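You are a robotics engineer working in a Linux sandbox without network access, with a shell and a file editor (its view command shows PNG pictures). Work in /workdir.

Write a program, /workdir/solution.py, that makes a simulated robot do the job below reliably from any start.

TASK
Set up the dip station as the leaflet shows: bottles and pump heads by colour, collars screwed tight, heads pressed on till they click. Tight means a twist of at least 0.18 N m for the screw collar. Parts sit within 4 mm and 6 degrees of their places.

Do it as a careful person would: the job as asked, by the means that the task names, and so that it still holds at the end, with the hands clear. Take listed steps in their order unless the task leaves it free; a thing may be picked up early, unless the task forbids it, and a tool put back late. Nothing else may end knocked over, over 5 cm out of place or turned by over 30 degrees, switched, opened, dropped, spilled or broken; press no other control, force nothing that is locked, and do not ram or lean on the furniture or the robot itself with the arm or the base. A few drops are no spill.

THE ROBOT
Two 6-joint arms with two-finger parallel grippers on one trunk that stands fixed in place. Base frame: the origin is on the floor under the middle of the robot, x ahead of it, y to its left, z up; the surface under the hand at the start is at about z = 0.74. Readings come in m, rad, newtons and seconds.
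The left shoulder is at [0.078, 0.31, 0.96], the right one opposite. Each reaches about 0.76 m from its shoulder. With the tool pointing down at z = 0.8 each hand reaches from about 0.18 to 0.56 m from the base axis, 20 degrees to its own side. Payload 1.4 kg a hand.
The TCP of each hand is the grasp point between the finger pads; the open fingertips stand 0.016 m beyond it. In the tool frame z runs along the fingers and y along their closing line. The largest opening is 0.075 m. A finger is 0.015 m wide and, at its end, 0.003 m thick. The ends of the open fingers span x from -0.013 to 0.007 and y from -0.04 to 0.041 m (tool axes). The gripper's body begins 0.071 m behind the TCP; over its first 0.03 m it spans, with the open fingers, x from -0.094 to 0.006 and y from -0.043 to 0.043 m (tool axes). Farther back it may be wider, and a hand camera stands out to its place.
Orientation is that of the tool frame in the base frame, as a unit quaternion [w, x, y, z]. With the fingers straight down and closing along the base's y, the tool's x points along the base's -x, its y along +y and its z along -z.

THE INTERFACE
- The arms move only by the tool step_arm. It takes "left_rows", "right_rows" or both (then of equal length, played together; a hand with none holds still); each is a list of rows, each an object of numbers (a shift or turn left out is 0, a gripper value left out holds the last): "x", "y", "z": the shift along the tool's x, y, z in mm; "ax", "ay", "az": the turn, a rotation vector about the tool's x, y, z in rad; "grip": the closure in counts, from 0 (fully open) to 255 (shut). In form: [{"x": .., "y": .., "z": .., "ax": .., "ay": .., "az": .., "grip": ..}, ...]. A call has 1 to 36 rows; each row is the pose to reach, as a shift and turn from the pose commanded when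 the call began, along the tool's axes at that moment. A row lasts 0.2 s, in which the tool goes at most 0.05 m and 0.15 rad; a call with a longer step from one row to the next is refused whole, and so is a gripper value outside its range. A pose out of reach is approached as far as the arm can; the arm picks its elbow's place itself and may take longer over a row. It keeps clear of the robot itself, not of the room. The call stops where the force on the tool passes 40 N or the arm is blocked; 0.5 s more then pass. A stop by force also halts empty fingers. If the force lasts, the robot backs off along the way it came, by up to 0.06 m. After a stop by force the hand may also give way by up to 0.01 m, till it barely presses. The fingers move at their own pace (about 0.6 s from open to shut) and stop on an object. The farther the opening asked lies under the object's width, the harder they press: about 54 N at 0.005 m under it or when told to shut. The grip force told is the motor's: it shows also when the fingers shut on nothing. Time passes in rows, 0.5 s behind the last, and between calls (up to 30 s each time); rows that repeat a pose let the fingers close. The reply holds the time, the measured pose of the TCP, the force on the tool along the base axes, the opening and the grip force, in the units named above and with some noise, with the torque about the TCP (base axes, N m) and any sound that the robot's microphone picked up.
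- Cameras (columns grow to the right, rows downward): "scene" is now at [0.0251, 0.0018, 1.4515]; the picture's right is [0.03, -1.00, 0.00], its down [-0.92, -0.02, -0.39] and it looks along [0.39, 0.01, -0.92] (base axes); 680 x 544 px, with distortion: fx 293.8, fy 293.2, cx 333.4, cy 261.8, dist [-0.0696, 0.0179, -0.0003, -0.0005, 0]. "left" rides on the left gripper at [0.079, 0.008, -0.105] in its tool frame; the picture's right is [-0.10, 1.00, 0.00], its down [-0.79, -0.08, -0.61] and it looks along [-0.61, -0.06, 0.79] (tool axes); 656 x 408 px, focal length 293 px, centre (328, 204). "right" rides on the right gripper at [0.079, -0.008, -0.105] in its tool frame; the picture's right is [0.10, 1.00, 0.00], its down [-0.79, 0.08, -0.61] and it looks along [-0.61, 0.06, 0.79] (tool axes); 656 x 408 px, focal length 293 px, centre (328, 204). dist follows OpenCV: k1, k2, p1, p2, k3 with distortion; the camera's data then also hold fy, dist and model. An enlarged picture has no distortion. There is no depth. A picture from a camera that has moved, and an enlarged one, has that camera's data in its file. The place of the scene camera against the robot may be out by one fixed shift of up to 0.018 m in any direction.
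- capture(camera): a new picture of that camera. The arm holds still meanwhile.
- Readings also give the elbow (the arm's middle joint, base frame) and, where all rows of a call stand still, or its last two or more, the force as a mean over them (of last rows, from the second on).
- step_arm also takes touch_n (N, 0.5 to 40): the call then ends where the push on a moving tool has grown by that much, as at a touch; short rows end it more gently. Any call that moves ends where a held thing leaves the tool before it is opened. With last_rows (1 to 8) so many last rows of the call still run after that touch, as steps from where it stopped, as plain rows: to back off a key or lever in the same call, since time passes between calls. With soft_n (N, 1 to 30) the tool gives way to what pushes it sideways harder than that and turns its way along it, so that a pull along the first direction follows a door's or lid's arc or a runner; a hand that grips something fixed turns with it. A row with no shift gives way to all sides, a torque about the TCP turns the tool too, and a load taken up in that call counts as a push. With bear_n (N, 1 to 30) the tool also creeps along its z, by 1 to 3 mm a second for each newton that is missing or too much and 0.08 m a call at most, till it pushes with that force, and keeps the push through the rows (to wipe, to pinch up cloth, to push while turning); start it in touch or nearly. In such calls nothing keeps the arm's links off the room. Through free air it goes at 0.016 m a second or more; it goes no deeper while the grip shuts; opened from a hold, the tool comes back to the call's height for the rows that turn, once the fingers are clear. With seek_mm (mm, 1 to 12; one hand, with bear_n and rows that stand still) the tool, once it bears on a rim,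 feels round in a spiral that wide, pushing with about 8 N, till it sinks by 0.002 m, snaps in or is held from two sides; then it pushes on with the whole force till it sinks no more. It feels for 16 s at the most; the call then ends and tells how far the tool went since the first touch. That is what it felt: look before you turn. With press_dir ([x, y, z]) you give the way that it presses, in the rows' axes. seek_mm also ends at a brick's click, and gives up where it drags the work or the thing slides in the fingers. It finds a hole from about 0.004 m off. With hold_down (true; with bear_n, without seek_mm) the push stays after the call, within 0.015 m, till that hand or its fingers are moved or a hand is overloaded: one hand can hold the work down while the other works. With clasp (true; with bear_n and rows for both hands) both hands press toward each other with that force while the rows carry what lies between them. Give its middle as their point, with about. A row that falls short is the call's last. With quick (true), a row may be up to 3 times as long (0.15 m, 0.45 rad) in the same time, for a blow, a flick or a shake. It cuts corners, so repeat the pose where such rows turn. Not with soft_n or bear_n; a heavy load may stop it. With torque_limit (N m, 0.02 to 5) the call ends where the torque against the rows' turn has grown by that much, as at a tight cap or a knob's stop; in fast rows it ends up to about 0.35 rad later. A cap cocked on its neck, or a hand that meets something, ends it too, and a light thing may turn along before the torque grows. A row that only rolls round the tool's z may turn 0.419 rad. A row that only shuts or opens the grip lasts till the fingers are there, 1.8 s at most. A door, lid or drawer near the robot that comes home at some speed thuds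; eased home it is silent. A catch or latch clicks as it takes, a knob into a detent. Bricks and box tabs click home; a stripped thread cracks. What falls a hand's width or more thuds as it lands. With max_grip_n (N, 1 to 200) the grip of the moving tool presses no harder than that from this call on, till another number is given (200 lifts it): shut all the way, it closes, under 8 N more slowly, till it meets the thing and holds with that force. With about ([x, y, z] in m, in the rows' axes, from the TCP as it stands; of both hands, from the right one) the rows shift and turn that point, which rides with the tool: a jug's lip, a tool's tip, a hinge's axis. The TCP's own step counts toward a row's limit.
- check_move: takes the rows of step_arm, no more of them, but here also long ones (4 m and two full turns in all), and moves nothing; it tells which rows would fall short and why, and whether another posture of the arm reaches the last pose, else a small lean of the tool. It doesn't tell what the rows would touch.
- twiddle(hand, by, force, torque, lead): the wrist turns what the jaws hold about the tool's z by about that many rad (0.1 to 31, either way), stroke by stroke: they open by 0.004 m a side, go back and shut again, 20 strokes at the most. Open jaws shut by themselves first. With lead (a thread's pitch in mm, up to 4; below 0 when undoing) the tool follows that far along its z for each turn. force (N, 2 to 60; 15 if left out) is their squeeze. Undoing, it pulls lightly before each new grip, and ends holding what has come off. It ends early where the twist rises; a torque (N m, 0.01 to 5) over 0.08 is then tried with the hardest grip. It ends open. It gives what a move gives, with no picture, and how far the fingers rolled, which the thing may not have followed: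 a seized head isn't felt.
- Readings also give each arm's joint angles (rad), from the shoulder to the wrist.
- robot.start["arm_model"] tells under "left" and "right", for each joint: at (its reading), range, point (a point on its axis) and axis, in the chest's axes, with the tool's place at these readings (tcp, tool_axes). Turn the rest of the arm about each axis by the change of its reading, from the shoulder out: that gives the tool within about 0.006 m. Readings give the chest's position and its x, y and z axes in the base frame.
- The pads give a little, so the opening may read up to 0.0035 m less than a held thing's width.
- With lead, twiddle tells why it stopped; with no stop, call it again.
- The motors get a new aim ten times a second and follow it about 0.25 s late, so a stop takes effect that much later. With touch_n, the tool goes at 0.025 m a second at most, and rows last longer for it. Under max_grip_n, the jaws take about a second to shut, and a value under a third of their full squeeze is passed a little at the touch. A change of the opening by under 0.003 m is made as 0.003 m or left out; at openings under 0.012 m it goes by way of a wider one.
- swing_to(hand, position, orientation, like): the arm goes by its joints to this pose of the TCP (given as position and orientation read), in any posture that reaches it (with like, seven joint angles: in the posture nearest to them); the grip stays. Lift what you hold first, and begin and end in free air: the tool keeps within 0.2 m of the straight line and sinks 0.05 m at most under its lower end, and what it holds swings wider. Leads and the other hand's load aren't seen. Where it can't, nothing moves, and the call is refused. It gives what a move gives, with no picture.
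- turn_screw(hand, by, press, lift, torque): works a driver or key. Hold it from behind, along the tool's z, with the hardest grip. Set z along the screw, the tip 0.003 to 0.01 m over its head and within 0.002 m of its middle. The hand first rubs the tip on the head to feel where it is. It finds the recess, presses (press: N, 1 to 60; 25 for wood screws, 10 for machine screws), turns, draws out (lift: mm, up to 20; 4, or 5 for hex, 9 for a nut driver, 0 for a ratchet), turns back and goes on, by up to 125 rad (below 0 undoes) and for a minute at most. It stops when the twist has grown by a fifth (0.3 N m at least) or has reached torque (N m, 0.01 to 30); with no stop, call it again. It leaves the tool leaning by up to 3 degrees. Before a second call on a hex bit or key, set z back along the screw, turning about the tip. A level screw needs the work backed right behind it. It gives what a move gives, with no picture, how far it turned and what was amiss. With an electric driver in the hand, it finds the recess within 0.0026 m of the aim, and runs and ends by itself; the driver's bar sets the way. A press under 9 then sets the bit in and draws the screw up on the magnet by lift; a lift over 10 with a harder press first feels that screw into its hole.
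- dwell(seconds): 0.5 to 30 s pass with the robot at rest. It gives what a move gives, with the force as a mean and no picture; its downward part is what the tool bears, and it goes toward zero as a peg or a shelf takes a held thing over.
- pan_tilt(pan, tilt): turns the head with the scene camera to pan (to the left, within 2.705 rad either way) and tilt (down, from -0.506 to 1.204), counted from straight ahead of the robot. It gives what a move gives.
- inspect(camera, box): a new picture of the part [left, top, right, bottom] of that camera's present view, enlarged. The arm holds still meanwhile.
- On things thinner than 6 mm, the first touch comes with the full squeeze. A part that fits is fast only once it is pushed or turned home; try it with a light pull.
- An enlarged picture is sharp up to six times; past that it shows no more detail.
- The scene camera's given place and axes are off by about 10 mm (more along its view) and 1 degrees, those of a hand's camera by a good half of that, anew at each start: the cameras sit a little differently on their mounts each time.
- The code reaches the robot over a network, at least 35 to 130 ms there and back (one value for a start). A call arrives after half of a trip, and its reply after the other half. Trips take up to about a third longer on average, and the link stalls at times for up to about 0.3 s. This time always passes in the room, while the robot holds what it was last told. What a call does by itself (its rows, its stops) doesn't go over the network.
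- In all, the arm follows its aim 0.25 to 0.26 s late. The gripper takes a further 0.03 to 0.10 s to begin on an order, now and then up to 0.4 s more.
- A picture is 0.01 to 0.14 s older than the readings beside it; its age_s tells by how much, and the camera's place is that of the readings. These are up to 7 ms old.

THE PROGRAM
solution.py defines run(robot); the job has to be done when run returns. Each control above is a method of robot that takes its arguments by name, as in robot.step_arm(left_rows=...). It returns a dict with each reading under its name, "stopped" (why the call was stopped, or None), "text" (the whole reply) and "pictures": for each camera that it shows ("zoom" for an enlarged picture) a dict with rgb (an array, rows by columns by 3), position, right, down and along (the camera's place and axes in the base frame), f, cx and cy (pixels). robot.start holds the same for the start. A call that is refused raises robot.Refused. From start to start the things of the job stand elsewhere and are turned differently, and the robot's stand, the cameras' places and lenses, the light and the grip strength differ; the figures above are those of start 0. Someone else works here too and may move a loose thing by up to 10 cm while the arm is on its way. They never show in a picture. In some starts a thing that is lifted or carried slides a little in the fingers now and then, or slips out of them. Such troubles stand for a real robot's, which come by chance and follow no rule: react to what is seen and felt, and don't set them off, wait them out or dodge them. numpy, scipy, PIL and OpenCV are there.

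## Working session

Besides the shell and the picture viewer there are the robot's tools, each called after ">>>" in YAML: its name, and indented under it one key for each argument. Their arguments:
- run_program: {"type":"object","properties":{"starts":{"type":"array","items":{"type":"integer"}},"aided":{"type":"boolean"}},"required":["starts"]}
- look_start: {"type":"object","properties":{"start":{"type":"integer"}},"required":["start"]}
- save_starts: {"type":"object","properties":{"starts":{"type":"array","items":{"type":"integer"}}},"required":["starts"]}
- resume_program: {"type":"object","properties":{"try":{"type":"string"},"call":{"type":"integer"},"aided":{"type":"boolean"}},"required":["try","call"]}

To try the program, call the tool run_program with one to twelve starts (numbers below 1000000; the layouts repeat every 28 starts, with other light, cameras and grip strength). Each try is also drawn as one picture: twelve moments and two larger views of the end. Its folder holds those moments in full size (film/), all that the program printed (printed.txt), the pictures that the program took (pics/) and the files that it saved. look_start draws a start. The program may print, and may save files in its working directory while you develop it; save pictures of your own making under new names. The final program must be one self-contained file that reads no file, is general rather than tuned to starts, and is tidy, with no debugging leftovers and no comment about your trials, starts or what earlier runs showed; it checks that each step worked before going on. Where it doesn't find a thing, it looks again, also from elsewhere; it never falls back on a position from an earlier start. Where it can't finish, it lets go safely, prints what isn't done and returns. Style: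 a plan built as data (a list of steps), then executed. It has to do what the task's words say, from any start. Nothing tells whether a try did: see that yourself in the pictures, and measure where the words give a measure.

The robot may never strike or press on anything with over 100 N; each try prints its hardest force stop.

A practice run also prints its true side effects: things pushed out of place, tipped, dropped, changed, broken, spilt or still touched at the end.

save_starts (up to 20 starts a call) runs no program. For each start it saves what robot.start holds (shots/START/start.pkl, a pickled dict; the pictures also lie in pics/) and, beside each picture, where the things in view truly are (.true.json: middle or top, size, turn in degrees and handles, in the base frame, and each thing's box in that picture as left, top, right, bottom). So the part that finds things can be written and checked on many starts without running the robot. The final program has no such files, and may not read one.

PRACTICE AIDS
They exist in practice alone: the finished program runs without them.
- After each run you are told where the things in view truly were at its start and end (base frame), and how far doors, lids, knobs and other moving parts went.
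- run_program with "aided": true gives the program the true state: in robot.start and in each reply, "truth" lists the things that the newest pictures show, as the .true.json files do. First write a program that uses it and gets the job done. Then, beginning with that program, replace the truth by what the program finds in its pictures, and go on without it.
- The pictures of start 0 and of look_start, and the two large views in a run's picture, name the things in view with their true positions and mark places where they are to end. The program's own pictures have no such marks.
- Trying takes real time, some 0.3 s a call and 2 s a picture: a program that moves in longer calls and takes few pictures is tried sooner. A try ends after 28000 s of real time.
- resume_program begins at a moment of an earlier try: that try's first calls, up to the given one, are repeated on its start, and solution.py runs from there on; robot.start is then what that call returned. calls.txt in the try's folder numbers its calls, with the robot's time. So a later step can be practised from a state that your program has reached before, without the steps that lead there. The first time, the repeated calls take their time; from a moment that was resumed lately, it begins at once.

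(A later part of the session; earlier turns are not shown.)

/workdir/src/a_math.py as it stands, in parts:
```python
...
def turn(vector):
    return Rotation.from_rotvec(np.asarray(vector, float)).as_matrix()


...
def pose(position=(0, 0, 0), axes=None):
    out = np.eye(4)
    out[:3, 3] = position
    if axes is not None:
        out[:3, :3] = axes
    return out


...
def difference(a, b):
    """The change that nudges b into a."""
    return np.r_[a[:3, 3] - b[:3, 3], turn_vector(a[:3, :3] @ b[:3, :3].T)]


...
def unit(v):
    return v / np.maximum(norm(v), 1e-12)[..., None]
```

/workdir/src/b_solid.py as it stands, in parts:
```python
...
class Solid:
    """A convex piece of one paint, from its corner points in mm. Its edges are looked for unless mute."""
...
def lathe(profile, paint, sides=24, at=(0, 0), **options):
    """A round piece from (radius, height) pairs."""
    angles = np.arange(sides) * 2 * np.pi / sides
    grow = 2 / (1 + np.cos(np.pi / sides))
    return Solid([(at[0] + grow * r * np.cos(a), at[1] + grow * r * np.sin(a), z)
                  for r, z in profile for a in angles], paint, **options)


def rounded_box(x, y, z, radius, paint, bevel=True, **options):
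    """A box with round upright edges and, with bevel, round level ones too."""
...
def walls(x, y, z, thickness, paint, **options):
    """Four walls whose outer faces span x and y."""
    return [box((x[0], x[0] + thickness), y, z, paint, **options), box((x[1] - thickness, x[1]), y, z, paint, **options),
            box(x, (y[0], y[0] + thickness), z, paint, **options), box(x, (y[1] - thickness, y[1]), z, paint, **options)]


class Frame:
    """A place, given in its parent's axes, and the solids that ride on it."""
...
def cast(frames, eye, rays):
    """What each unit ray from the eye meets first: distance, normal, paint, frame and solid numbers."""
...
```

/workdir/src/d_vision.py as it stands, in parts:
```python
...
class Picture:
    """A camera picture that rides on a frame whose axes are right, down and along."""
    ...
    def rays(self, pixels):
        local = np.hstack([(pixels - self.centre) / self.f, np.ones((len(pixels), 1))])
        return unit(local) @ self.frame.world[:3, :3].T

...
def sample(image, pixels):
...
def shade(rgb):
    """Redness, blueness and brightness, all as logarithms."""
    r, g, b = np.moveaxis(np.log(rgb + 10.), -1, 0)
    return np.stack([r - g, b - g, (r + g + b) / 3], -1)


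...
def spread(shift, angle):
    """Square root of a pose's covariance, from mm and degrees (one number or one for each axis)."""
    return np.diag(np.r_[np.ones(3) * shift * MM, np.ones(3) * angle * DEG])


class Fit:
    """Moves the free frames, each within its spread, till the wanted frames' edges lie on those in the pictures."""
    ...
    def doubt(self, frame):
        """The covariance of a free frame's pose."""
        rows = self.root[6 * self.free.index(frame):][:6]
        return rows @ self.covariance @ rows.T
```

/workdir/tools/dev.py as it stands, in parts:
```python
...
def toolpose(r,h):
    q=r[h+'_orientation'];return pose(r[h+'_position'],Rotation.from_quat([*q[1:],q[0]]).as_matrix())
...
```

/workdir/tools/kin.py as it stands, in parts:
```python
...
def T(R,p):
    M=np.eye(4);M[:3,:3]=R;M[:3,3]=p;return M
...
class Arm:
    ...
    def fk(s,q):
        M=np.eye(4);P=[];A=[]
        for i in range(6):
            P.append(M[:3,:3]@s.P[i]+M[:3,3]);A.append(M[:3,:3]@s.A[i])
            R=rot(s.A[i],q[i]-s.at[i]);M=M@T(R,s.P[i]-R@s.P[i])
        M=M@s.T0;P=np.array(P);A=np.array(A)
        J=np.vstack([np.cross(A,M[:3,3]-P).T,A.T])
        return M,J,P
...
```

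View /workdir/view/a.png

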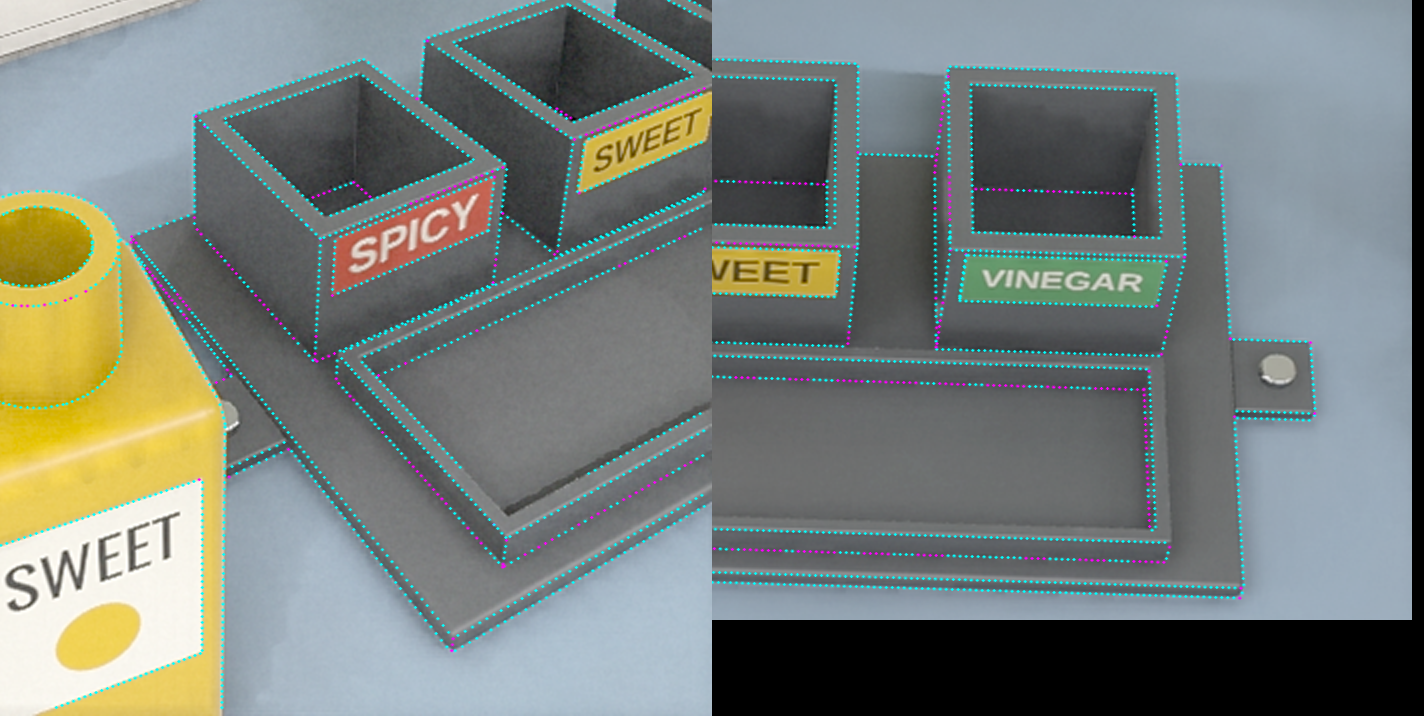

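```bash
cd /workdir; cat > src/c_models.py <<'E'


# ---------------------------------------------------------------- the things of the job (mm, origin at the foot)

COLOURS = ('red', 'yellow', 'green')
POCKET_Y = (85, 0, -85)
RACK_Y = (60, 0, -60)
PLATE_TOP, POCKET_TOP, RECESS_X, RECESS_TOP = 4.8, 45, -67.9, 13.7
NECK_TOP, FLANGE, BARREL_TOP, STEM_TOP, RACK_TOP = 122, 110, 132, 152, 120


def station_solids(labels):
    solids = [box((-104.5, 35.5), (-134.7, 134.7), (0, PLATE_TOP), 'black'),
              box((-46.7, -22.9), (-156.8, 156.8), (0, 3), 'black'),
              *walls((RECESS_X - 29.4, RECESS_X + 29.4), (-114.4, 114.4), (PLATE_TOP, RECESS_TOP), 3.8, 'black')]
    for y, colour in zip(POCKET_Y, labels):
        solids += walls((-30.5, 30.5), (y - 30.5, y + 30.5), (PLATE_TOP, POCKET_TOP), 6, 'black')
        solids.append(box((-30.7, -29.5), (y - 26.1, y + 26.1), (25.2, 43.4), colour))
    return solids


def bottle_solids(colour):
    return [rounded_box((-24, 24), (-24, 24), (0, 101.8), 5.2, colour),
            lathe([(13.4, 101.8), (13.4, NECK_TOP)], colour), lathe([(9.25, 121), (9.25, 122.05)], 'hole'),
            box((-24.2, 24.2), (-18.2, 18.2), (49.4, 90), 'white'), box((-18.2, 18.2), (-24.2, 24.2), (49.4, 90), 'white')]


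def head_solids(colour):
    """The spout points along -x."""
    return [lathe([(12.9, 0), (12.9, 20.5)], colour), lathe([(14.4, 20.3), (15, 21.2), (15, 23.2), (14.4, 24)], colour),
            box((-47.8, 0), (-3.7, 3.7), (15.1, 20.4), colour), box((-47.8, -41.3), (-3.5, 3.5), (10.2, 15.1), colour)]


RACK = [box((-35, 35), (-100, 100), (0, 3.9), 'wood'), box((-21.7, 21.7), (-99.8, 99.8), (111.8, 119.6), 'wood'),
        *(box((-21.7, 21.7), (side * 90.2, side * 99.8), (3.9, 119.6), 'wood') for side in (-1, 1))]
PUMP = [lathe([(3, 0), (3, 69.3)], 'white', 12), lathe([(3, 69.3), (7.9, 79.5), (7.9, FLANGE)], 'white'),
        lathe([(13, FLANGE), (13, 111.8)], 'white'), lathe([(6.9, 111.8), (6.9, BARREL_TOP)], 'white'),
        lathe([(4.45, BARREL_TOP), (4.45, STEM_TOP - .2)], 'white', 16)]
COLLAR = [lathe([(18.9, 0), (18.9, 18)], 'white'), lathe([(7.5, 17), (7.5, 18.05)], 'hole')]
PAN = [rounded_box((-25, 25), (-110, 110), (0, 23.5), 6, 'steel', bevel=False)]
PALM = [box((-94, 2), (-43, 43), (-101, -70), 'finger', mute=True)]


def finger_solids(side, with_bar):
    """One finger in tool axes, its pad at y = 0; side is the sign of y in which it opens."""
    knee = [(6.5, .5, -12.7), (6.5, 6.9, -12.7), (-29.2, .5, -12.7), (-29.2, 4.5, -12.7)]
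    tip = [(5.9, .5, 14), (5.9, 2.8, 14), (-5.9, .5, 16), (-5.9, 1.8, 16), (3, .5, 16), (3, 1.8, 16),
           (-11.9, .5, 9.8), (-11.9, 2.5, 9.8)]
    root = [(6.5, 3.5, -51.2), (6.5, 22.8, -51.2), (-58.8, 2.3, -51.2), (-58.8, 12.5, -51.2),
            (6.5, 3.5, -60), (6.5, 23, -60), (-65.6, 2.3, -60), (-65.6, 14.5, -60)]
    return [*(Solid(np.array(points) * [1, side, 1], 'finger') for points in (tip + knee, knee + root)),
            box((-70, 7.5), (-36 * side * with_bar, 24 * side), (-76 if with_bar else -63, -58), 'finger', mute=True)]


# Each paint's range of redness, blueness and brightness, and how sharply that range ends.
SHADES = {'table': ((-.45, .08, 3.8), (-.12, .35, 5.3), (.06, .06, .2)),
          'black': ((-.1, -.08, 2.3), (.08, .15, 4.6), (.06, .06, .2)),
          'finger': ((-.08, -.08, 2.5), (.08, .12, 4.5), (.06, .06, .2)),
          'red': ((.6, -.3, 3), (2, .3, 4.8), (.2, .2, .2)),
          'yellow': ((.1, -2.8, 3), (.5, -.8, 5), (.1, .3, .2)),
          'green': ((-1.4, -1, 3), (-.35, -.15, 4.8), (.15, .1, .2)),
          'white': ((-.05, -.12, 4.4), (.08, .08, 5.6), (.06, .06, .2)),
          'wood': ((.15, -.75, 3.6), (.45, -.25, 5.1), (.08, .1, .2))}
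SHADE_LOW, SHADE_HIGH, SHADE_SLACK = (
    np.array([SHADES.get(paint, ((-9,) * 3, (9,) * 3, (1,) * 3))[k] for paint in PAINTS], float) for k in range(3))
PIXEL_ORIGIN = -0.5
E
cat > tools/world.py <<'E'
exec(open('/workdir/tools/dev.py').read())
sys.path.insert(0,'/workdir/tools')
import kin
FS={'left':(finger_solids(1,1),finger_solids(-1,0)),'right':(finger_solids(1,0),finger_solids(-1,1))}
def nominal(h):
    sg=1 if h=='left' else -1
    al=unit(np.array([-.609,-.06*sg,.791]));ri=unit(np.array([-.098*sg,.995,0]))
    return pose([.0792,.0076*sg,-.1051],Rotation.from_matrix(np.array([ri,np.cross(al,ri),al]).T).as_matrix())
def handpic(p,h,tp,o,mount):
    tool=Frame('tool',PALM,tp);cam=Frame('cam',local=mount,parent=tool)
    return Picture(p,cam,[tool,Frame('f',FS[h][0],pose([0,o/2,0]),tool),Frame('f',FS[h][1],pose([0,-o/2,0]),tool)])
def mount_of(obs,h):
    pics=[handpic(p,h,np.eye(4),o,nominal(h)) for p,o in obs]
    for p in pics[1:]:p.frame=pics[0].frame
    F=Fit(pics,[],[g for p in pics for g in p.gripper[1:]],{pics[0].frame:spread(7,.45)},reach=44)
    return pics[0].frame.local
def world_from(t):
    F=[Frame('table',[box((150,900),(-620,620),(700,740),'table',mute=True)]),Frame('station',station_solids(COLOURS),pose([.608,0,.74])),Frame('rack',RACK,pose([.628,-.3,.74]))]
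    for x in t:
        p=np.array([*x['centre'][:2],x['foot_top_z'][0]]);R=turn(UP*(x['yaw']+90)*DEG);n=x['name']
        if 'head' in n:p=p+R@[.0165,0,0]
        S=head_solids(n.split()[0]) if 'head' in n else bottle_solids(n.split()[0]) if 'bottle' in n else {'pump':PUMP,'screw collar':COLLAR,'drip pan':PAN}[n]
        F.append(Frame(n,S,pose(p,R)))
    return F
def world(start): return world_from(json.load(open(f'/workdir/shots/{start}/pics/000_scene.true.json'))['things'])
U=np.r_[[MM]*3,[DEG]*3]
E
cat > /tmp/k1.py <<'E'
exec(open('/workdir/tools/world.py').read())
out={};col={}
for s in(0,8):
    W=world(s)
    D=pickle.load(open(f'runs/004_start{s}/log.pkl','rb'));L=D['log']
    M={h:mount_of([(L[i]['pic'],L[i]['read'][h][h+'_opening']) for i in ids],h) for h,ids in(('right',(0,2,18)),('left',(46,48,64)))}
    for i,e in enumerate(L):
        if e['tag']=='grip' and i not in(5,51):continue
        h=e['hand'];tp=toolpose(e['read'][h],h);pic=handpic(e['pic'],h,tp,.075,M[h])
        F=Fit([pic],W,W,{pic.gripper[0]:spread(8,3)},reach=50)
        out.setdefault((s,h),[]).append(dict(i=i,q=np.array(e['read'][h][h+'_joint angles']),read=tp,true=pic.gripper[0].local,cov=F.doubt(pic.gripper[0]),sup=F.agreement.mean(),force=e['read'][h][h+'_force'],torque=e['read'][h][h+'_torque']))
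        if F.agreement.mean()>.7:
            px=np.random.rand(6000,2)*[655,407];d,n,pa,ow,pi=cast(W+pic.gripper,pic.frame.position,pic.rays(px))
            ok=np.ones(len(px),bool)
            for dd in([3,0],[-3,0],[0,3],[0,-3]): ok&=cast(W+pic.gripper,pic.frame.position,pic.rays(px+dd))[2]==pa
            sh=shade(sample(pic.rgb,px))
            for k in range(1,len(PAINTS)): col.setdefault((s,h,PAINTS[k]),[]).append(sh[ok&(pa==k)])
    out[s]=D['start']
pickle.dump(out,open('/tmp/kin.pkl','wb'))
for k in sorted(col,key=lambda k:k[2]):
    a=np.vstack(col[k])
    if len(a)>10:print(k,len(a),np.percentile(a,[5,50,95],axis=0).T.ravel())
E
time python3 /tmp/k1.py
cat > /tmp/k2.py <<'E'
exec(open('/workdir/tools/world.py').read())
out=pickle.load(open('/tmp/kin.pkl','rb'))
for key in[(0,'right'),(8,'left')]:
    A=kin.Arm(out[key[0]],key[1])
    for e in out[key]:
        q=e['q'][A.J];M,J,P=A.fk(q);d=difference(e['true'],e['read'])
        print(e['i'],round(e['sup'],2),q,d/U,'dq',np.linalg.solve(J,d)/DEG,'fk',(difference(M,e['read'])/U)[:3].round(1))
E
python3 /tmp/k2.py
```

```text
(0, 'right', 'black') 12362 [-0.06 -0.03 -0.01 -0.02  0.02  0.05  3.09  3.87  4.18]
(0, 'left', 'black') 9834 [-0.05 -0.02  0.   -0.03  0.01  0.04  3.28  4.02  4.31]
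(8, 'right', 'black') 12022 [-0.08 -0.04 -0.01 -0.09 -0.05 -0.01  3.11  3.88  4.21]
(8, 'left', 'black') 10927 [-0.06 -0.02  0.02 -0.09 -0.04  0.    3.16  3.87  4.22]
(0, 'right', 'finger') 48031 [-0.07 -0.02  0.01 -0.09 -0.01  0.06  3.63  3.99  5.08]
(0, 'left', 'finger') 50713 [-0.08 -0.    0.03 -0.11 -0.02  0.05  3.6   4.11  5.21]
(8, 'right', 'finger') 48692 [-0.1  -0.03  0.01 -0.16 -0.07  0.01  3.6   3.93  5.1 ]
(8, 'left', 'finger') 46558 [-0.08 -0.    0.04 -0.17 -0.08  0.    3.37  3.73  4.85]
(0, 'right', 'green') 836 [-0.7  -0.61 -0.14 -0.63 -0.47 -0.2   3.89  4.36  4.78]
(0, 'left', 'green') 1024 [-0.69 -0.64 -0.32 -0.64 -0.5  -0.3   3.82  4.28  4.72]
(8, 'right', 'green') 1003 [-0.7  -0.64 -0.2  -0.69 -0.56 -0.31  3.83  4.34  4.72]
(8, 'left', 'green') 1281 [-0.7  -0.63 -0.26 -0.69 -0.56 -0.31  3.75  4.22  4.56]
(0, 'right', 'hole') 70 [-0.13  0.01  0.03 -0.06 -0.03  0.13  3.74  4.19  4.69]
(0, 'left', 'hole') 88 [ 0.02  0.34  1.25 -2.02 -1.65 -0.06  3.41  3.69  4.37]
(8, 'right', 'hole') 57 [-0.18  0.    0.03 -0.13 -0.1   0.1   3.73  4.18  4.64]
(8, 'left', 'hole') 74 [-0.71  0.35  0.76 -2.   -1.47 -0.11  3.33  3.63  4.1 ]
(0, 'right', 'red') 1061 [ 0.35  1.    1.18 -0.31 -0.12 -0.03  3.83  4.18  4.69]
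(0, 'left', 'red') 1419 [ 0.39  1.03  1.18 -0.31 -0.15 -0.04  3.86  4.23  4.86]
(8, 'right', 'red') 1291 [ 0.49  1.02  1.14 -0.35 -0.22 -0.11  3.86  4.11  4.67]
(8, 'left', 'red') 1511 [ 0.39  1.09  1.23 -0.37 -0.24 -0.12  3.71  4.12  4.76]
(0, 'right', 'steel') 3358 [-0.19 -0.01  0.01 -0.05 -0.    0.16  4.15  4.63  5.31]
(0, 'left', 'steel') 4025 [-0.18  0.01  0.03 -0.12 -0.04  0.14  4.34  4.73  5.27]
(8, 'right', 'steel') 2812 [-0.19 -0.01  0.01 -0.15 -0.08  0.1   4.29  4.75  5.24]
(8, 'left', 'steel') 3939 [-0.18  0.02  0.05 -0.16 -0.08  0.1   4.18  4.59  5.16]
(0, 'right', 'table') 91593 [-0.19 -0.18 -0.14  0.05  0.14  0.16  4.49  4.92  5.08]
(0, 'left', 'table') 66961 [-0.19 -0.17  0.02 -0.05  0.13  0.14  4.59  5.02  5.2 ]
(8, 'right', 'table') 87110 [-0.21 -0.19 -0.15 -0.01  0.08  0.1   4.5   4.91  5.1 ]
(8, 'left', 'table') 69606 [-0.19 -0.17  0.   -0.09  0.08  0.1   4.46  4.89  5.13]
(0, 'right', 'white') 2889 [-0.02  0.02  0.09 -0.13 -0.05 -0.    4.56  5.05  5.38]
(0, 'left', 'white') 2279 [-0.01  0.02  0.24 -0.57 -0.08 -0.02  4.49  5.14  5.5 ]
(8, 'right', 'white') 3019 [-0.02  0.01  0.15 -0.27 -0.11 -0.07  4.46  5.03  5.34]
(8, 'left', 'white') 2309 [-0.01  0.03  0.26 -0.64 -0.13 -0.08  4.32  5.    5.31]
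(0, 'right', 'wood') 6557 [ 0.15  0.22  0.25 -0.42 -0.38 -0.23  4.14  4.54  4.78]
(0, 'left', 'wood') 2608 [ 0.18  0.22  0.25 -0.43 -0.38 -0.31  4.18  4.51  4.89]
(8, 'right', 'wood') 6169 [ 0.15  0.21  0.24 -0.48 -0.43 -0.32  4.16  4.54  4.8 ]
(8, 'left', 'wood') 2705 [ 0.18  0.22  0.26 -0.48 -0.43 -0.37  3.98  4.34  4.63]
(0, 'right', 'yellow') 1572 [ 0.23  0.26  0.3  -1.67 -1.25 -0.85  4.16  4.42  4.78]
(0, 'left', 'yellow') 2132 [ 0.24  0.27  0.32 -1.99 -1.31 -0.86  4.17  4.6   4.93]
(8, 'right', 'yellow') 1867 [ 0.22  0.25  0.3  -1.69 -1.24 -0.9   4.11  4.44  4.78]
(8, 'left', 'yellow') 2348 [ 0.25  0.28  0.34 -2.   -1.34 -0.91  4.    4.43  4.75]
5 0.8 [0.17 0.06 1.68 1.4  1.57 0.17] [ 0.81 -4.45  2.2  -1.04  4.52  1.78] dq [-0.49  4.28 -4.26  4.62  0.25 -2.27] fk [ 0.2 -0.1  0.1]
6 0.76 [0.61 0.29 1.32 1.48 1.56 0.6 ] [  6.14 -12.7    0.22  -3.16   3.69   1.8 ] dq [-1.93  4.49 -5.49  5.86  0.29 -3.74] fk [ 0.2 -0.1  0.1]
7 0.72 [0.7  0.66 0.94 1.45 1.56 0.69] [  7.96 -15.57  -2.61  -3.52   3.16   1.59] dq [-1.92  5.28 -8.    7.42  0.34 -3.55] fk [ 0.2 -0.2  0.5]
8 0.72 [0.58 0.58 1.15 1.25 1.6  0.24] [  3.79 -13.74  -3.73  -3.18   4.28   1.77] dq [-1.62  4.96 -6.92  7.18 -0.23 -3.4 ] fk [0.  0.5 0.2]
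9 0.73 [0.54 0.55 1.33 0.92 1.58 0.02] [  2.63 -13.06  -7.74  -3.46   4.23   1.84] dq [-1.4   4.52 -6.07  6.91 -0.32 -3.32] fk [-0.3  0.1  0. ]
10 0.79 [0.62 0.78 1.01 1.05 1.76 0.58] [  2.33 -16.    -7.96  -3.92   3.93   1.76] dq [-1.45  4.56 -6.84  7.12 -0.1  -3.4 ] fk [-0.   0.   0.1]
11 0.08 [0.54 1.1  0.49 1.33 1.59 0.55] [-6.19 15.15  0.15  7.55  2.24 -1.15] dq [-0.73 -5.84 12.12 -8.16 -7.35  2.08] fk [-0.1 -0.  -0. ]
12 0.81 [0.58 1.03 0.72 1.24 1.67 0.56] [ -3.69 -18.77 -14.43  -4.13   5.3    1.78] dq [-1.31  6.64 -9.31  9.06  0.09 -3.16] fk [-0.  -0.  -0.4]
13 0.71 [ 0.48  0.5   1.44  0.66  1.49 -0.18] [  2.88 -11.24 -12.84  -3.38   3.96   1.66] dq [-1.23  4.32 -5.36  6.38 -0.49 -3.09] fk [0.4 0.2 0.8]
14 0.76 [ 0.33  0.52  1.31  0.84  1.25 -0.64] [  2.68  -9.09 -10.43  -2.5    4.27   1.44] dq [-1.    5.17 -7.17  7.72 -0.19 -2.77] fk [-0.2  0.2 -0.4]
15 0.78 [ 0.5   0.5   1.51  0.32  1.55 -0.04] [  4.16 -10.28 -17.97  -3.71   3.67   1.38] dq [-1.21  3.8  -4.52  5.78 -0.87 -2.85] fk [-0.1  0.1  0.3]
16 0.82 [ 0.51  0.67  1.36  0.29  1.55 -0.03] [  5.03 -12.63 -18.56  -3.76   3.76   1.24] dq [-1.39  4.04 -5.44  6.56 -0.91 -2.87] fk [-0.4  0.2 -0.3]
17 0.81 [0.63 0.64 1.34 0.45 2.   0.46] [  5.08 -14.36 -18.    -4.81   4.03   1.41] dq [-1.52  3.75 -4.41  5.31 -0.81 -3.51] fk [ 0.1 -0.5 -0.6]
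18 0.8 [0.66 0.74 1.13 0.69 2.17 0.74] [  4.72 -15.41 -14.72  -5.02   4.25   1.23] dq [-1.51  3.97 -5.23  5.61 -0.4  -3.67] fk [-0.   0.1  0. ]
19 0.55 [ 0.53  0.43  1.73 -0.09  1.59  0.  ] [ 10.34  -6.81 -16.48  -5.12   4.6    1.04] dq [-1.2   4.34 -7.57  9.72 -0.95 -2.92] fk [-0.2  0.2  0.2]
20 0.82 [ 0.23  0.56  1.33  0.61  0.89 -0.76] [  4.4   -6.55 -14.88  -1.86   3.84   0.86] dq [-0.77  4.95 -6.66  7.36 -0.22 -2.38] fk [-0.5  0.3 -0.3]
21 0.73 [ 0.44  0.41  1.38  0.79  1.52 -0.09] [  2.84 -11.25 -13.23  -3.13   4.07   1.61] dq [-1.32  4.26 -4.91  5.8  -0.62 -3.08] fk [ 0.3 -0.3  0.2]
22 0.75 [0.49 0.52 1.24 1.33 1.57 0.14] [  4.31 -12.55   0.28  -2.58   4.18   1.7 ] dq [-1.57  4.79 -6.73  6.84  0.15 -3.28] fk [ 0.  -0.1 -0.1]
23 0.72 [0.65 0.59 1.13 1.38 1.58 1.16] [  2.98 -15.    -3.56  -3.62   3.59   1.79] dq [-1.54  4.28 -5.93  6.67  0.59 -3.35] fk [0.2 0.2 0.5]
24 0.74 [0.83 0.63 1.06 1.44 1.75 1.7 ] [  5.25 -17.76  -4.94  -4.41   3.22   2.01] dq [-1.94  3.72 -5.14  6.12  0.5  -4.02] fk [-0.2 -0.1 -0.1]
25 0.81 [ 0.47  0.39  1.46  1.27  1.58 -0.73] [ 4.52 -9.89  0.13 -2.4   4.59  1.9 ] dq [-1.5   4.67 -6.    6.46 -0.05 -3.4 ] fk [-0.3  0.   0.1]
26 0.81 [ 0.31  0.55  1.19  1.28  1.33 -1.24] [ 2.07 -7.22 -5.13 -1.75  4.39  1.72] dq [-0.93  5.45 -7.6   7.5  -0.02 -2.74] fk [ 0.2  0.  -0.3]
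27 0.77 [ 0.41  0.41  1.6   0.86  1.47 -0.37] [  2.45 -11.33  -5.66  -2.42   4.54   1.52] dq [-1.5   4.46 -5.59  6.55 -0.42 -3.04] fk [ 0.3 -0.3  0.1]
28 0.77 [0.61 0.58 1.34 0.94 1.69 0.41] [  3.19 -14.18  -5.8   -3.74   3.99   1.87] dq [-1.49  4.19 -5.87  6.7  -0.18 -3.47] fk [ 0.1 -0.1  0.1]
29 0.82 [0.64 0.38 1.73 0.45 1.83 0.39] [  5.3  -15.09 -12.99  -4.36   4.19   1.4 ] dq [-1.97  3.78 -4.36  5.66 -0.97 -3.5 ] fk [-0.1 -0.3 -0.6]
30 0.75 [0.77 0.2  1.83 0.69 1.83 0.54] [  6.6  -16.94  -8.48  -4.88   3.6    1.69] dq [-2.43  3.44 -3.5   4.95 -0.76 -4.31] fk [0.3 0.2 0.6]
31 0.77 [ 0.78 -0.34  2.1   0.77  1.83  0.35] [  7.08 -14.95 -11.32  -4.87   3.23   1.47] dq [-3.48  3.23 -1.52  2.74 -1.83 -4.92] fk [-0.3 -0.2 -0.5]
32 0.74 [-0.06  0.19  1.71  0.85  1.55 -0.05] [-1.5  -0.4  -7.7  -0.58  4.95  1.52] dq [ 0.24  4.2  -4.32  5.06  0.31 -1.52] fk [0.2 0.  0.5]
33 0.85 [-0.05  0.38  1.66  0.47  1.54 -0.04] [ -0.85  -1.64 -13.23  -1.05   5.01   1.07] dq [ 0.11  4.11 -4.85  5.73  0.49 -1.55] fk [-0.1  0.   0.4]
34 0.9 [-0.05  0.38  1.83  0.13  1.53 -0.04] [  1.11  -1.69 -17.31  -1.28   5.17   0.8 ] dq [ 0.16  4.19 -4.84  5.81  0.64 -1.56] fk [-0.   0.1 -0. ]
35 0.81 [-0.22  0.45  1.62  0.39  1.07 -0.55] [  2.47   3.53 -15.     0.05   4.49   1.03] dq [ 0.69  4.24 -5.14  5.75  0.51 -0.99] fk [ 0.2  0.3 -0.1]
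36 0.84 [0.13 0.41 1.67 0.34 2.   0.48] [  0.34  -3.16 -14.86  -1.87   5.77   1.4 ] dq [-0.3   4.17 -5.12  6.   -0.28 -2.22] fk [-0.5 -0.   0.1]
37 0.84 [0.07 0.56 1.58 0.69 1.59 0.08] [-1.77 -2.22 -5.89 -1.18  4.99  1.65] dq [ 0.02  4.32 -6.11  6.81  0.29 -1.81] fk [ 0.3 -0.3  0.2]
38 0.86 [0.08 0.53 1.82 0.42 1.59 0.08] [-1.51 -4.11 -7.78 -1.21  5.19  1.47] dq [-0.3   4.15 -5.78  6.85  0.12 -1.94] fk [0.2 0.4 0.4]
39 0.84 [0.09 0.35 2.12 0.14 1.6  0.08] [ -1.01  -4.03 -11.09  -1.49   5.19   1.39] dq [-0.34  4.   -4.88  6.11  0.01 -2.02] fk [-0.1 -0.1 -0.2]
40 0.81 [-0.03  0.25  2.16  0.69  1.57 -0.02] [-0.8  -1.26  1.07 -0.2   4.84  1.75] dq [ 0.17  3.99 -4.72  5.57  0.28 -1.59] fk [-0.5 -0.  -0.2]
41 0.8 [-0.05 -0.08  2.66  0.1   1.55 -0.03] [-1.56 -0.16 -8.99 -0.75  4.87  1.63] dq [ 0.46  5.1  -3.45  3.22  0.36 -1.49] fk [ 0.1 -0.2  0. ]
42 0.85 [0.16 0.04 2.52 0.38 1.97 1.16] [-3.27 -3.3  -4.22 -1.42  5.71  1.48] dq [-0.43  4.28 -4.11  4.87  0.09 -2.14] fk [-0.3  0.3 -0.2]
43 0.87 [0.36 0.24 2.17 0.7  1.58 1.4 ] [ 0.16 -9.33 -2.36 -2.41  4.47  1.79] dq [-1.31  3.92 -4.62  5.68  0.57 -3.13] fk [-0.2 -0.2 -0.2]
44 0.8 [0.5  0.12 2.37 0.32 1.74 0.49] [  1.29 -13.44  -5.98  -3.17   4.42   1.51] dq [-2.3   3.67 -3.53  4.62 -0.61 -3.88] fk [ 0.1 -0.2 -0. ]
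45 0.81 [ 0.11 -0.05  1.78  1.36  1.58  0.12] [ 0.29 -3.65  1.16 -0.82  4.58  1.8 ] dq [-0.34  4.22 -3.66  4.07  0.24 -2.15] fk [-0.  -0.5  0.1]
51 0.78 [0.17 0.06 1.68 1.4  1.56 0.16] [-2.1  -0.84 -0.44  0.04  1.4   3.77] dq [-0.45  0.7  -0.4   1.06 -0.2   3.33] fk [0.1 0.2 0.2]
52 0.77 [0.61 0.3  1.31 1.52 1.56 0.6 ] [ 0.77  3.7  -1.21  1.17  1.53  3.62] dq [-0.9   1.07 -0.87  1.7   0.1   2.72] fk [-0.1 -0.3  0.1]
53 0.79 [0.69 0.64 0.96 1.52 1.57 0.69] [ 1.21  4.69 -3.37  1.52  1.33  3.83] dq [-0.75  1.11 -0.84  1.7   0.37  3.08] fk [0.1 0.1 0.4]
54 0.77 [0.56 0.56 1.16 1.26 1.6  0.23] [-1.04  4.32 -3.8   0.75  1.92  3.71] dq [-0.71  1.34 -1.19  1.98  0.09  3.03] fk [0.5 0.  0.2]
55 0.81 [0.53 0.52 1.36 0.93 1.58 0.01] [-2.13  4.26 -5.25  0.3   2.41  3.38] dq [-0.62  1.38 -1.24  2.11  0.02  2.91] fk [-0.   0.   0.1]
56 0.88 [0.61 0.74 0.98 1.11 1.76 0.57] [ 0.08  5.76 -5.31  0.1   1.84  3.47] dq [-0.81  1.33 -1.39  2.16 -0.1   2.88] fk [0.4 0.  0.4]
57 0.83 [0.55 1.   0.5  1.5  1.64 0.56] [ 0.02  4.6  -3.9   0.71  1.61  3.73] dq [-0.65  2.59 -4.03  3.38  0.17  3.09] fk [-0.4 -0.3 -0.3]
58 0.88 [0.59 0.94 0.64 1.33 1.72 0.57] [-0.03  4.75 -6.23  0.42  1.89  3.41] dq [-0.68  2.35 -3.12  3.01 -0.05  2.86] fk [0.2 0.4 0. ]
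59 0.82 [ 0.49  0.43  1.56  0.55  1.52 -0.2 ] [-2.33  4.99 -8.15 -0.46  2.97  2.79] dq [-0.75  1.22 -0.84  1.9  -0.32  2.72] fk [ 0.1  0.1 -0.1]
60 0.8 [ 0.33  0.44  1.42  0.73  1.28 -0.64] [-3.1   5.03 -6.18 -0.49  3.62  2.89] dq [-0.75  1.48 -1.69  2.67 -0.3   2.8 ] fk [0.5 0.3 0.4]
61 0.88 [ 0.51  0.45  1.6   0.21  1.59 -0.06] [-1.25  3.38 -9.19 -1.25  3.2   1.96] dq [-0.7   1.13 -0.99  2.08 -0.69  2.85] fk [-0.1 -0.3  0.5]
62 0.85 [ 0.51  0.59  1.41  0.23  1.59 -0.05] [ -0.71   5.7  -10.13  -1.14   3.18   2.04] dq [-0.84  1.05 -0.86  2.09 -0.62  2.75] fk [0.2 0.3 0.2]
63 0.88 [0.64 0.57 1.45 0.31 2.05 0.42] [  0.8    5.22 -11.09  -1.17   1.76   1.95] dq [-0.81  0.96 -0.08  0.97 -0.55  2.5 ] fk [-0.5 -0.1 -0.3]
64 0.82 [0.67 0.66 1.26 0.54 2.23 0.7 ] [ 3.64  4.98 -9.86 -0.83  1.17  2.43] dq [-0.79  1.71 -1.49  1.84 -0.04  2.71] fk [0.1 0.3 0.3]
65 0.85 [ 0.54  0.39  1.8  -0.2   1.62 -0.03] [ -0.47   4.35 -12.12  -1.25   3.58   1.24] dq [-0.84  0.97 -0.65  2.25 -0.85  2.81] fk [-0.   0.8 -0.7]
66 0.81 [ 0.24  0.48  1.44  0.5   0.91 -0.77] [-1.84  4.5  -7.95 -0.78  4.9   2.09] dq [-0.74  1.85 -2.26  3.21 -0.55  2.89] fk [0.2 0.  0.4]
67 0.8 [ 0.45  0.33  1.52  0.65  1.57 -0.1 ] [-2.5   4.   -7.97 -0.98  2.92  2.67] dq [-0.78  1.06 -0.59  1.72 -0.59  2.81] fk [-0.   0.2  0. ]
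68 0.78 [0.51 0.44 1.37 1.21 1.62 0.15] [-1.43  4.54 -2.65  0.5   1.71  3.73] dq [-0.86  1.03 -0.8   1.66 -0.05  2.9 ] fk [-0.   0.1 -0.3]
69 0.81 [0.67 0.51 1.28 1.24 1.64 1.18] [ 1.27  5.77 -4.56  1.07  1.49  3.94] dq [-0.77  0.83 -0.29  1.49  0.25  3.17] fk [ 0.1 -0.1  0.2]
70 0.8 [0.86 0.56 1.22 1.3  1.83 1.72] [ 2.93  7.75 -5.24  1.13  0.9   3.58] dq [-0.83  0.77 -0.15  1.54  0.23  2.84] fk [ 0.1  0.3 -0.6]
71 0.8 [ 0.49  0.3   1.58  1.14  1.63 -0.72] [-3.94  4.76 -1.83  0.67  1.88  3.68] dq [-0.66  1.21 -1.17  2.12  0.05  3.05] fk [-0.1  0.2 -0.3]
72 0.78 [ 0.32  0.45  1.33  1.15  1.36 -1.23] [-3.47  5.63 -3.69  0.17  2.95  3.48] dq [-0.75  1.62 -1.91  2.56 -0.18  2.89] fk [ 0.4  0.6 -0.1]
73 0.77 [ 0.43  0.33  1.66  0.81  1.51 -0.37] [-3.    4.69 -4.75 -0.16  2.76  3.56] dq [-0.86  1.36 -1.18  2.1  -0.29  2.98] fk [-0.1 -0.3 -0.7]
74 0.84 [0.62 0.5  1.39 0.89 1.74 0.41] [-0.55  5.93 -5.24  0.03  1.93  3.35] dq [-0.89  1.   -0.69  1.73 -0.18  2.72] fk [ 0.1 -0.2  0.5]
75 0.85 [0.65 0.31 1.77 0.4  1.89 0.37] [ 0.84  5.81 -8.36 -0.95  2.02  2.55] dq [-1.1   0.97 -0.23  1.06 -0.69  2.48] fk [0.  0.1 0.5]
76 0.82 [0.79 0.17 1.93 0.57 1.89 0.53] [ 0.43  6.88 -7.06 -0.08  1.9   2.84] dq [-1.21  0.86 -0.01  1.12 -0.52  2.21] fk [ 0.  -0.1  0. ]
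77 0.75 [ 0.84 -0.41  2.22  0.66  1.91  0.37] [ 1.19  6.16 -7.34 -0.52  2.18  2.37] dq [-1.99  0.57  0.44  0.61 -1.31  1.61] fk [ 0.2 -0.2  0.4]
78 0.76 [0.34 0.17 1.76 1.08 1.61 0.35] [-3.2   1.31 -1.77  0.21  1.71  3.67] dq [-0.44  0.78 -0.44  1.48  0.07  3.26] fk [-0.  -0.1  0.2]
79 0.86 [0.26 0.34 1.94 0.74 1.6  0.76] [ 0.45  1.81 -0.62  0.05  1.79  3.68] dq [-0.64  1.23 -1.49  2.09 -0.04  3.07] fk [-0.  -0.6  0.3]
80 0.83 [0.46 0.11 2.34 0.34 1.97 0.92] [ 1.49  5.21 -4.09 -0.62  0.92  3.2 ] dq [-1.29  1.22 -0.66  0.88 -0.24  2.3 ] fk [-0.2  0.6 -0.3]
81 0.81 [ 0.37  0.13  2.2   0.43  1.57 -0.15] [-2.24  3.6  -3.35 -0.44  2.47  2.98] dq [-0.99  1.36 -1.23  2.03 -0.44  2.34] fk [-0.1 -0.4  0.2]
82 0.84 [0.22 0.04 2.05 0.43 1.69 0.17] [-1.4   0.61 -6.31 -1.9   2.07  2.41] dq [-0.75  1.35 -0.79  1.37 -0.9   2.72] fk [-0.2 -0.1  0.1]
83 0.82 [ 0.23  0.03  2.32 -0.09  1.74  0.15] [ 1.18  2.25 -7.03 -2.57  2.02  1.86] dq [-1.21  1.53 -1.15  1.47 -1.37  2.75] fk [-0.1 -0.4 -0.6]
84 0.6 [-0.19  0.26  1.92  0.05  1.66  0.13] [ 2.2  -0.87 -6.89 -3.7   1.37  2.19] dq [-0.42  1.88 -2.39  2.92 -0.67  3.76] fk [-0.4  0.  -0.4]
85 0.79 [-0.06  0.37  1.6   0.52  1.9   0.54] [ 0.08 -1.96 -4.53 -2.42  0.6   2.83] dq [-0.14  1.25 -1.57  2.3  -0.26  3.79] fk [0.2 0.3 0.5]
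86 0.75 [ 0.11 -0.15  1.91  1.25  1.59  0.13] [-0.79  0.63 -1.06 -0.49  1.77  3.84] dq [-0.94  1.35 -0.81  1.22 -0.29  2.96] fk [0.3 0.1 0.3]
real	0m51.350s
user	1m20.270s
sys	0m3.627s
```

```bash
cd /workdir && ls -la . src tools runs view | head -120 && wc -l src/*.py tools/*.py
```

```text
.:
total 40
drwxr-xr-x  9 agent agent 4096 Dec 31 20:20 .
drwxr-xr-x 22 root  root  4096 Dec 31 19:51 ..
drwxr-xr-x  2 agent agent 4096 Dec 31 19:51 pics
drwxr-xr-x  7 agent agent 4096 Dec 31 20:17 runs
drwxr-xr-x 16 agent agent 4096 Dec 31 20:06 shots
-rw-r--r--  1 agent agent 3417 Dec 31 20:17 solution.py
drwxr-xr-x  2 agent agent 4096 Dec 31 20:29 src
drwxr-xr-x  3 agent agent 4096 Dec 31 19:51 start0
drwxr-xr-x  2 agent agent 4096 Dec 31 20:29 tools
drwxr-xr-x  2 agent agent 4096 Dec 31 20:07 view

runs:
total 28
drwxr-xr-x 7 agent agent 4096 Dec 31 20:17 .
drwxr-xr-x 9 agent agent 4096 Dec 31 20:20 ..
drwxr-xr-x 4 agent agent 4096 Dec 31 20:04 001_start0
drwxr-xr-x 4 agent agent 4096 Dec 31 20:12 003_start11
drwxr-xr-x 4 agent agent 4096 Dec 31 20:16 004_start0
drwxr-xr-x 4 agent agent 4096 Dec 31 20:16 004_start8
drwxr-xr-x 4 agent agent 4096 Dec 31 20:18 005_start0

src:
total 40
drwxr-xr-x 2 agent agent  4096 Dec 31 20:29 .
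drwxr-xr-x 9 agent agent  4096 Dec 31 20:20 ..
-rw-r--r-- 1 agent agent  1765 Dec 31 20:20 a_math.py
-rw-r--r-- 1 agent agent  5029 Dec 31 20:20 b_solid.py
-rw-r--r-- 1 agent agent  3858 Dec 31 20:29 c_models.py
-rw-r--r-- 1 agent agent 12658 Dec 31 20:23 d_vision.py

tools:
total 44
drwxr-xr-x 2 agent agent 4096 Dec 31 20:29 .
drwxr-xr-x 9 agent agent 4096 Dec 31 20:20 ..
-rw-r--r-- 1 agent agent 1413 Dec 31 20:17 base.py
-rw-r--r-- 1 agent agent 4453 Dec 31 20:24 dev.py
-rw-r--r-- 1 agent agent 1540 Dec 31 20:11 kin.py
-rw-r--r-- 1 agent agent  710 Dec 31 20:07 mont.py
-rw-r--r-- 1 agent agent 1630 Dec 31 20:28 par.json
-rw-r--r-- 1 agent agent 5271 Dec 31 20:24 shapes.py
-rw-r--r-- 1 agent agent 1609 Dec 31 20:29 world.py

view:
total 3604
drwxr-xr-x 2 agent agent    4096 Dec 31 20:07 .
drwxr-xr-x 9 agent agent    4096 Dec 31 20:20 ..
-rw-r--r-- 1 agent agent 1106150 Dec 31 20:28 a.png
-rw-r--r-- 1 agent agent 2571139 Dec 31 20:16 b.png
   77 src/a_math.py
  108 src/b_solid.py
   66 src/c_models.py
  232 src/d_vision.py
   31 tools/base.py
   70 tools/dev.py
   34 tools/kin.py
   15 tools/mont.py
   60 tools/shapes.py
   26 tools/world.py
  719 total
```

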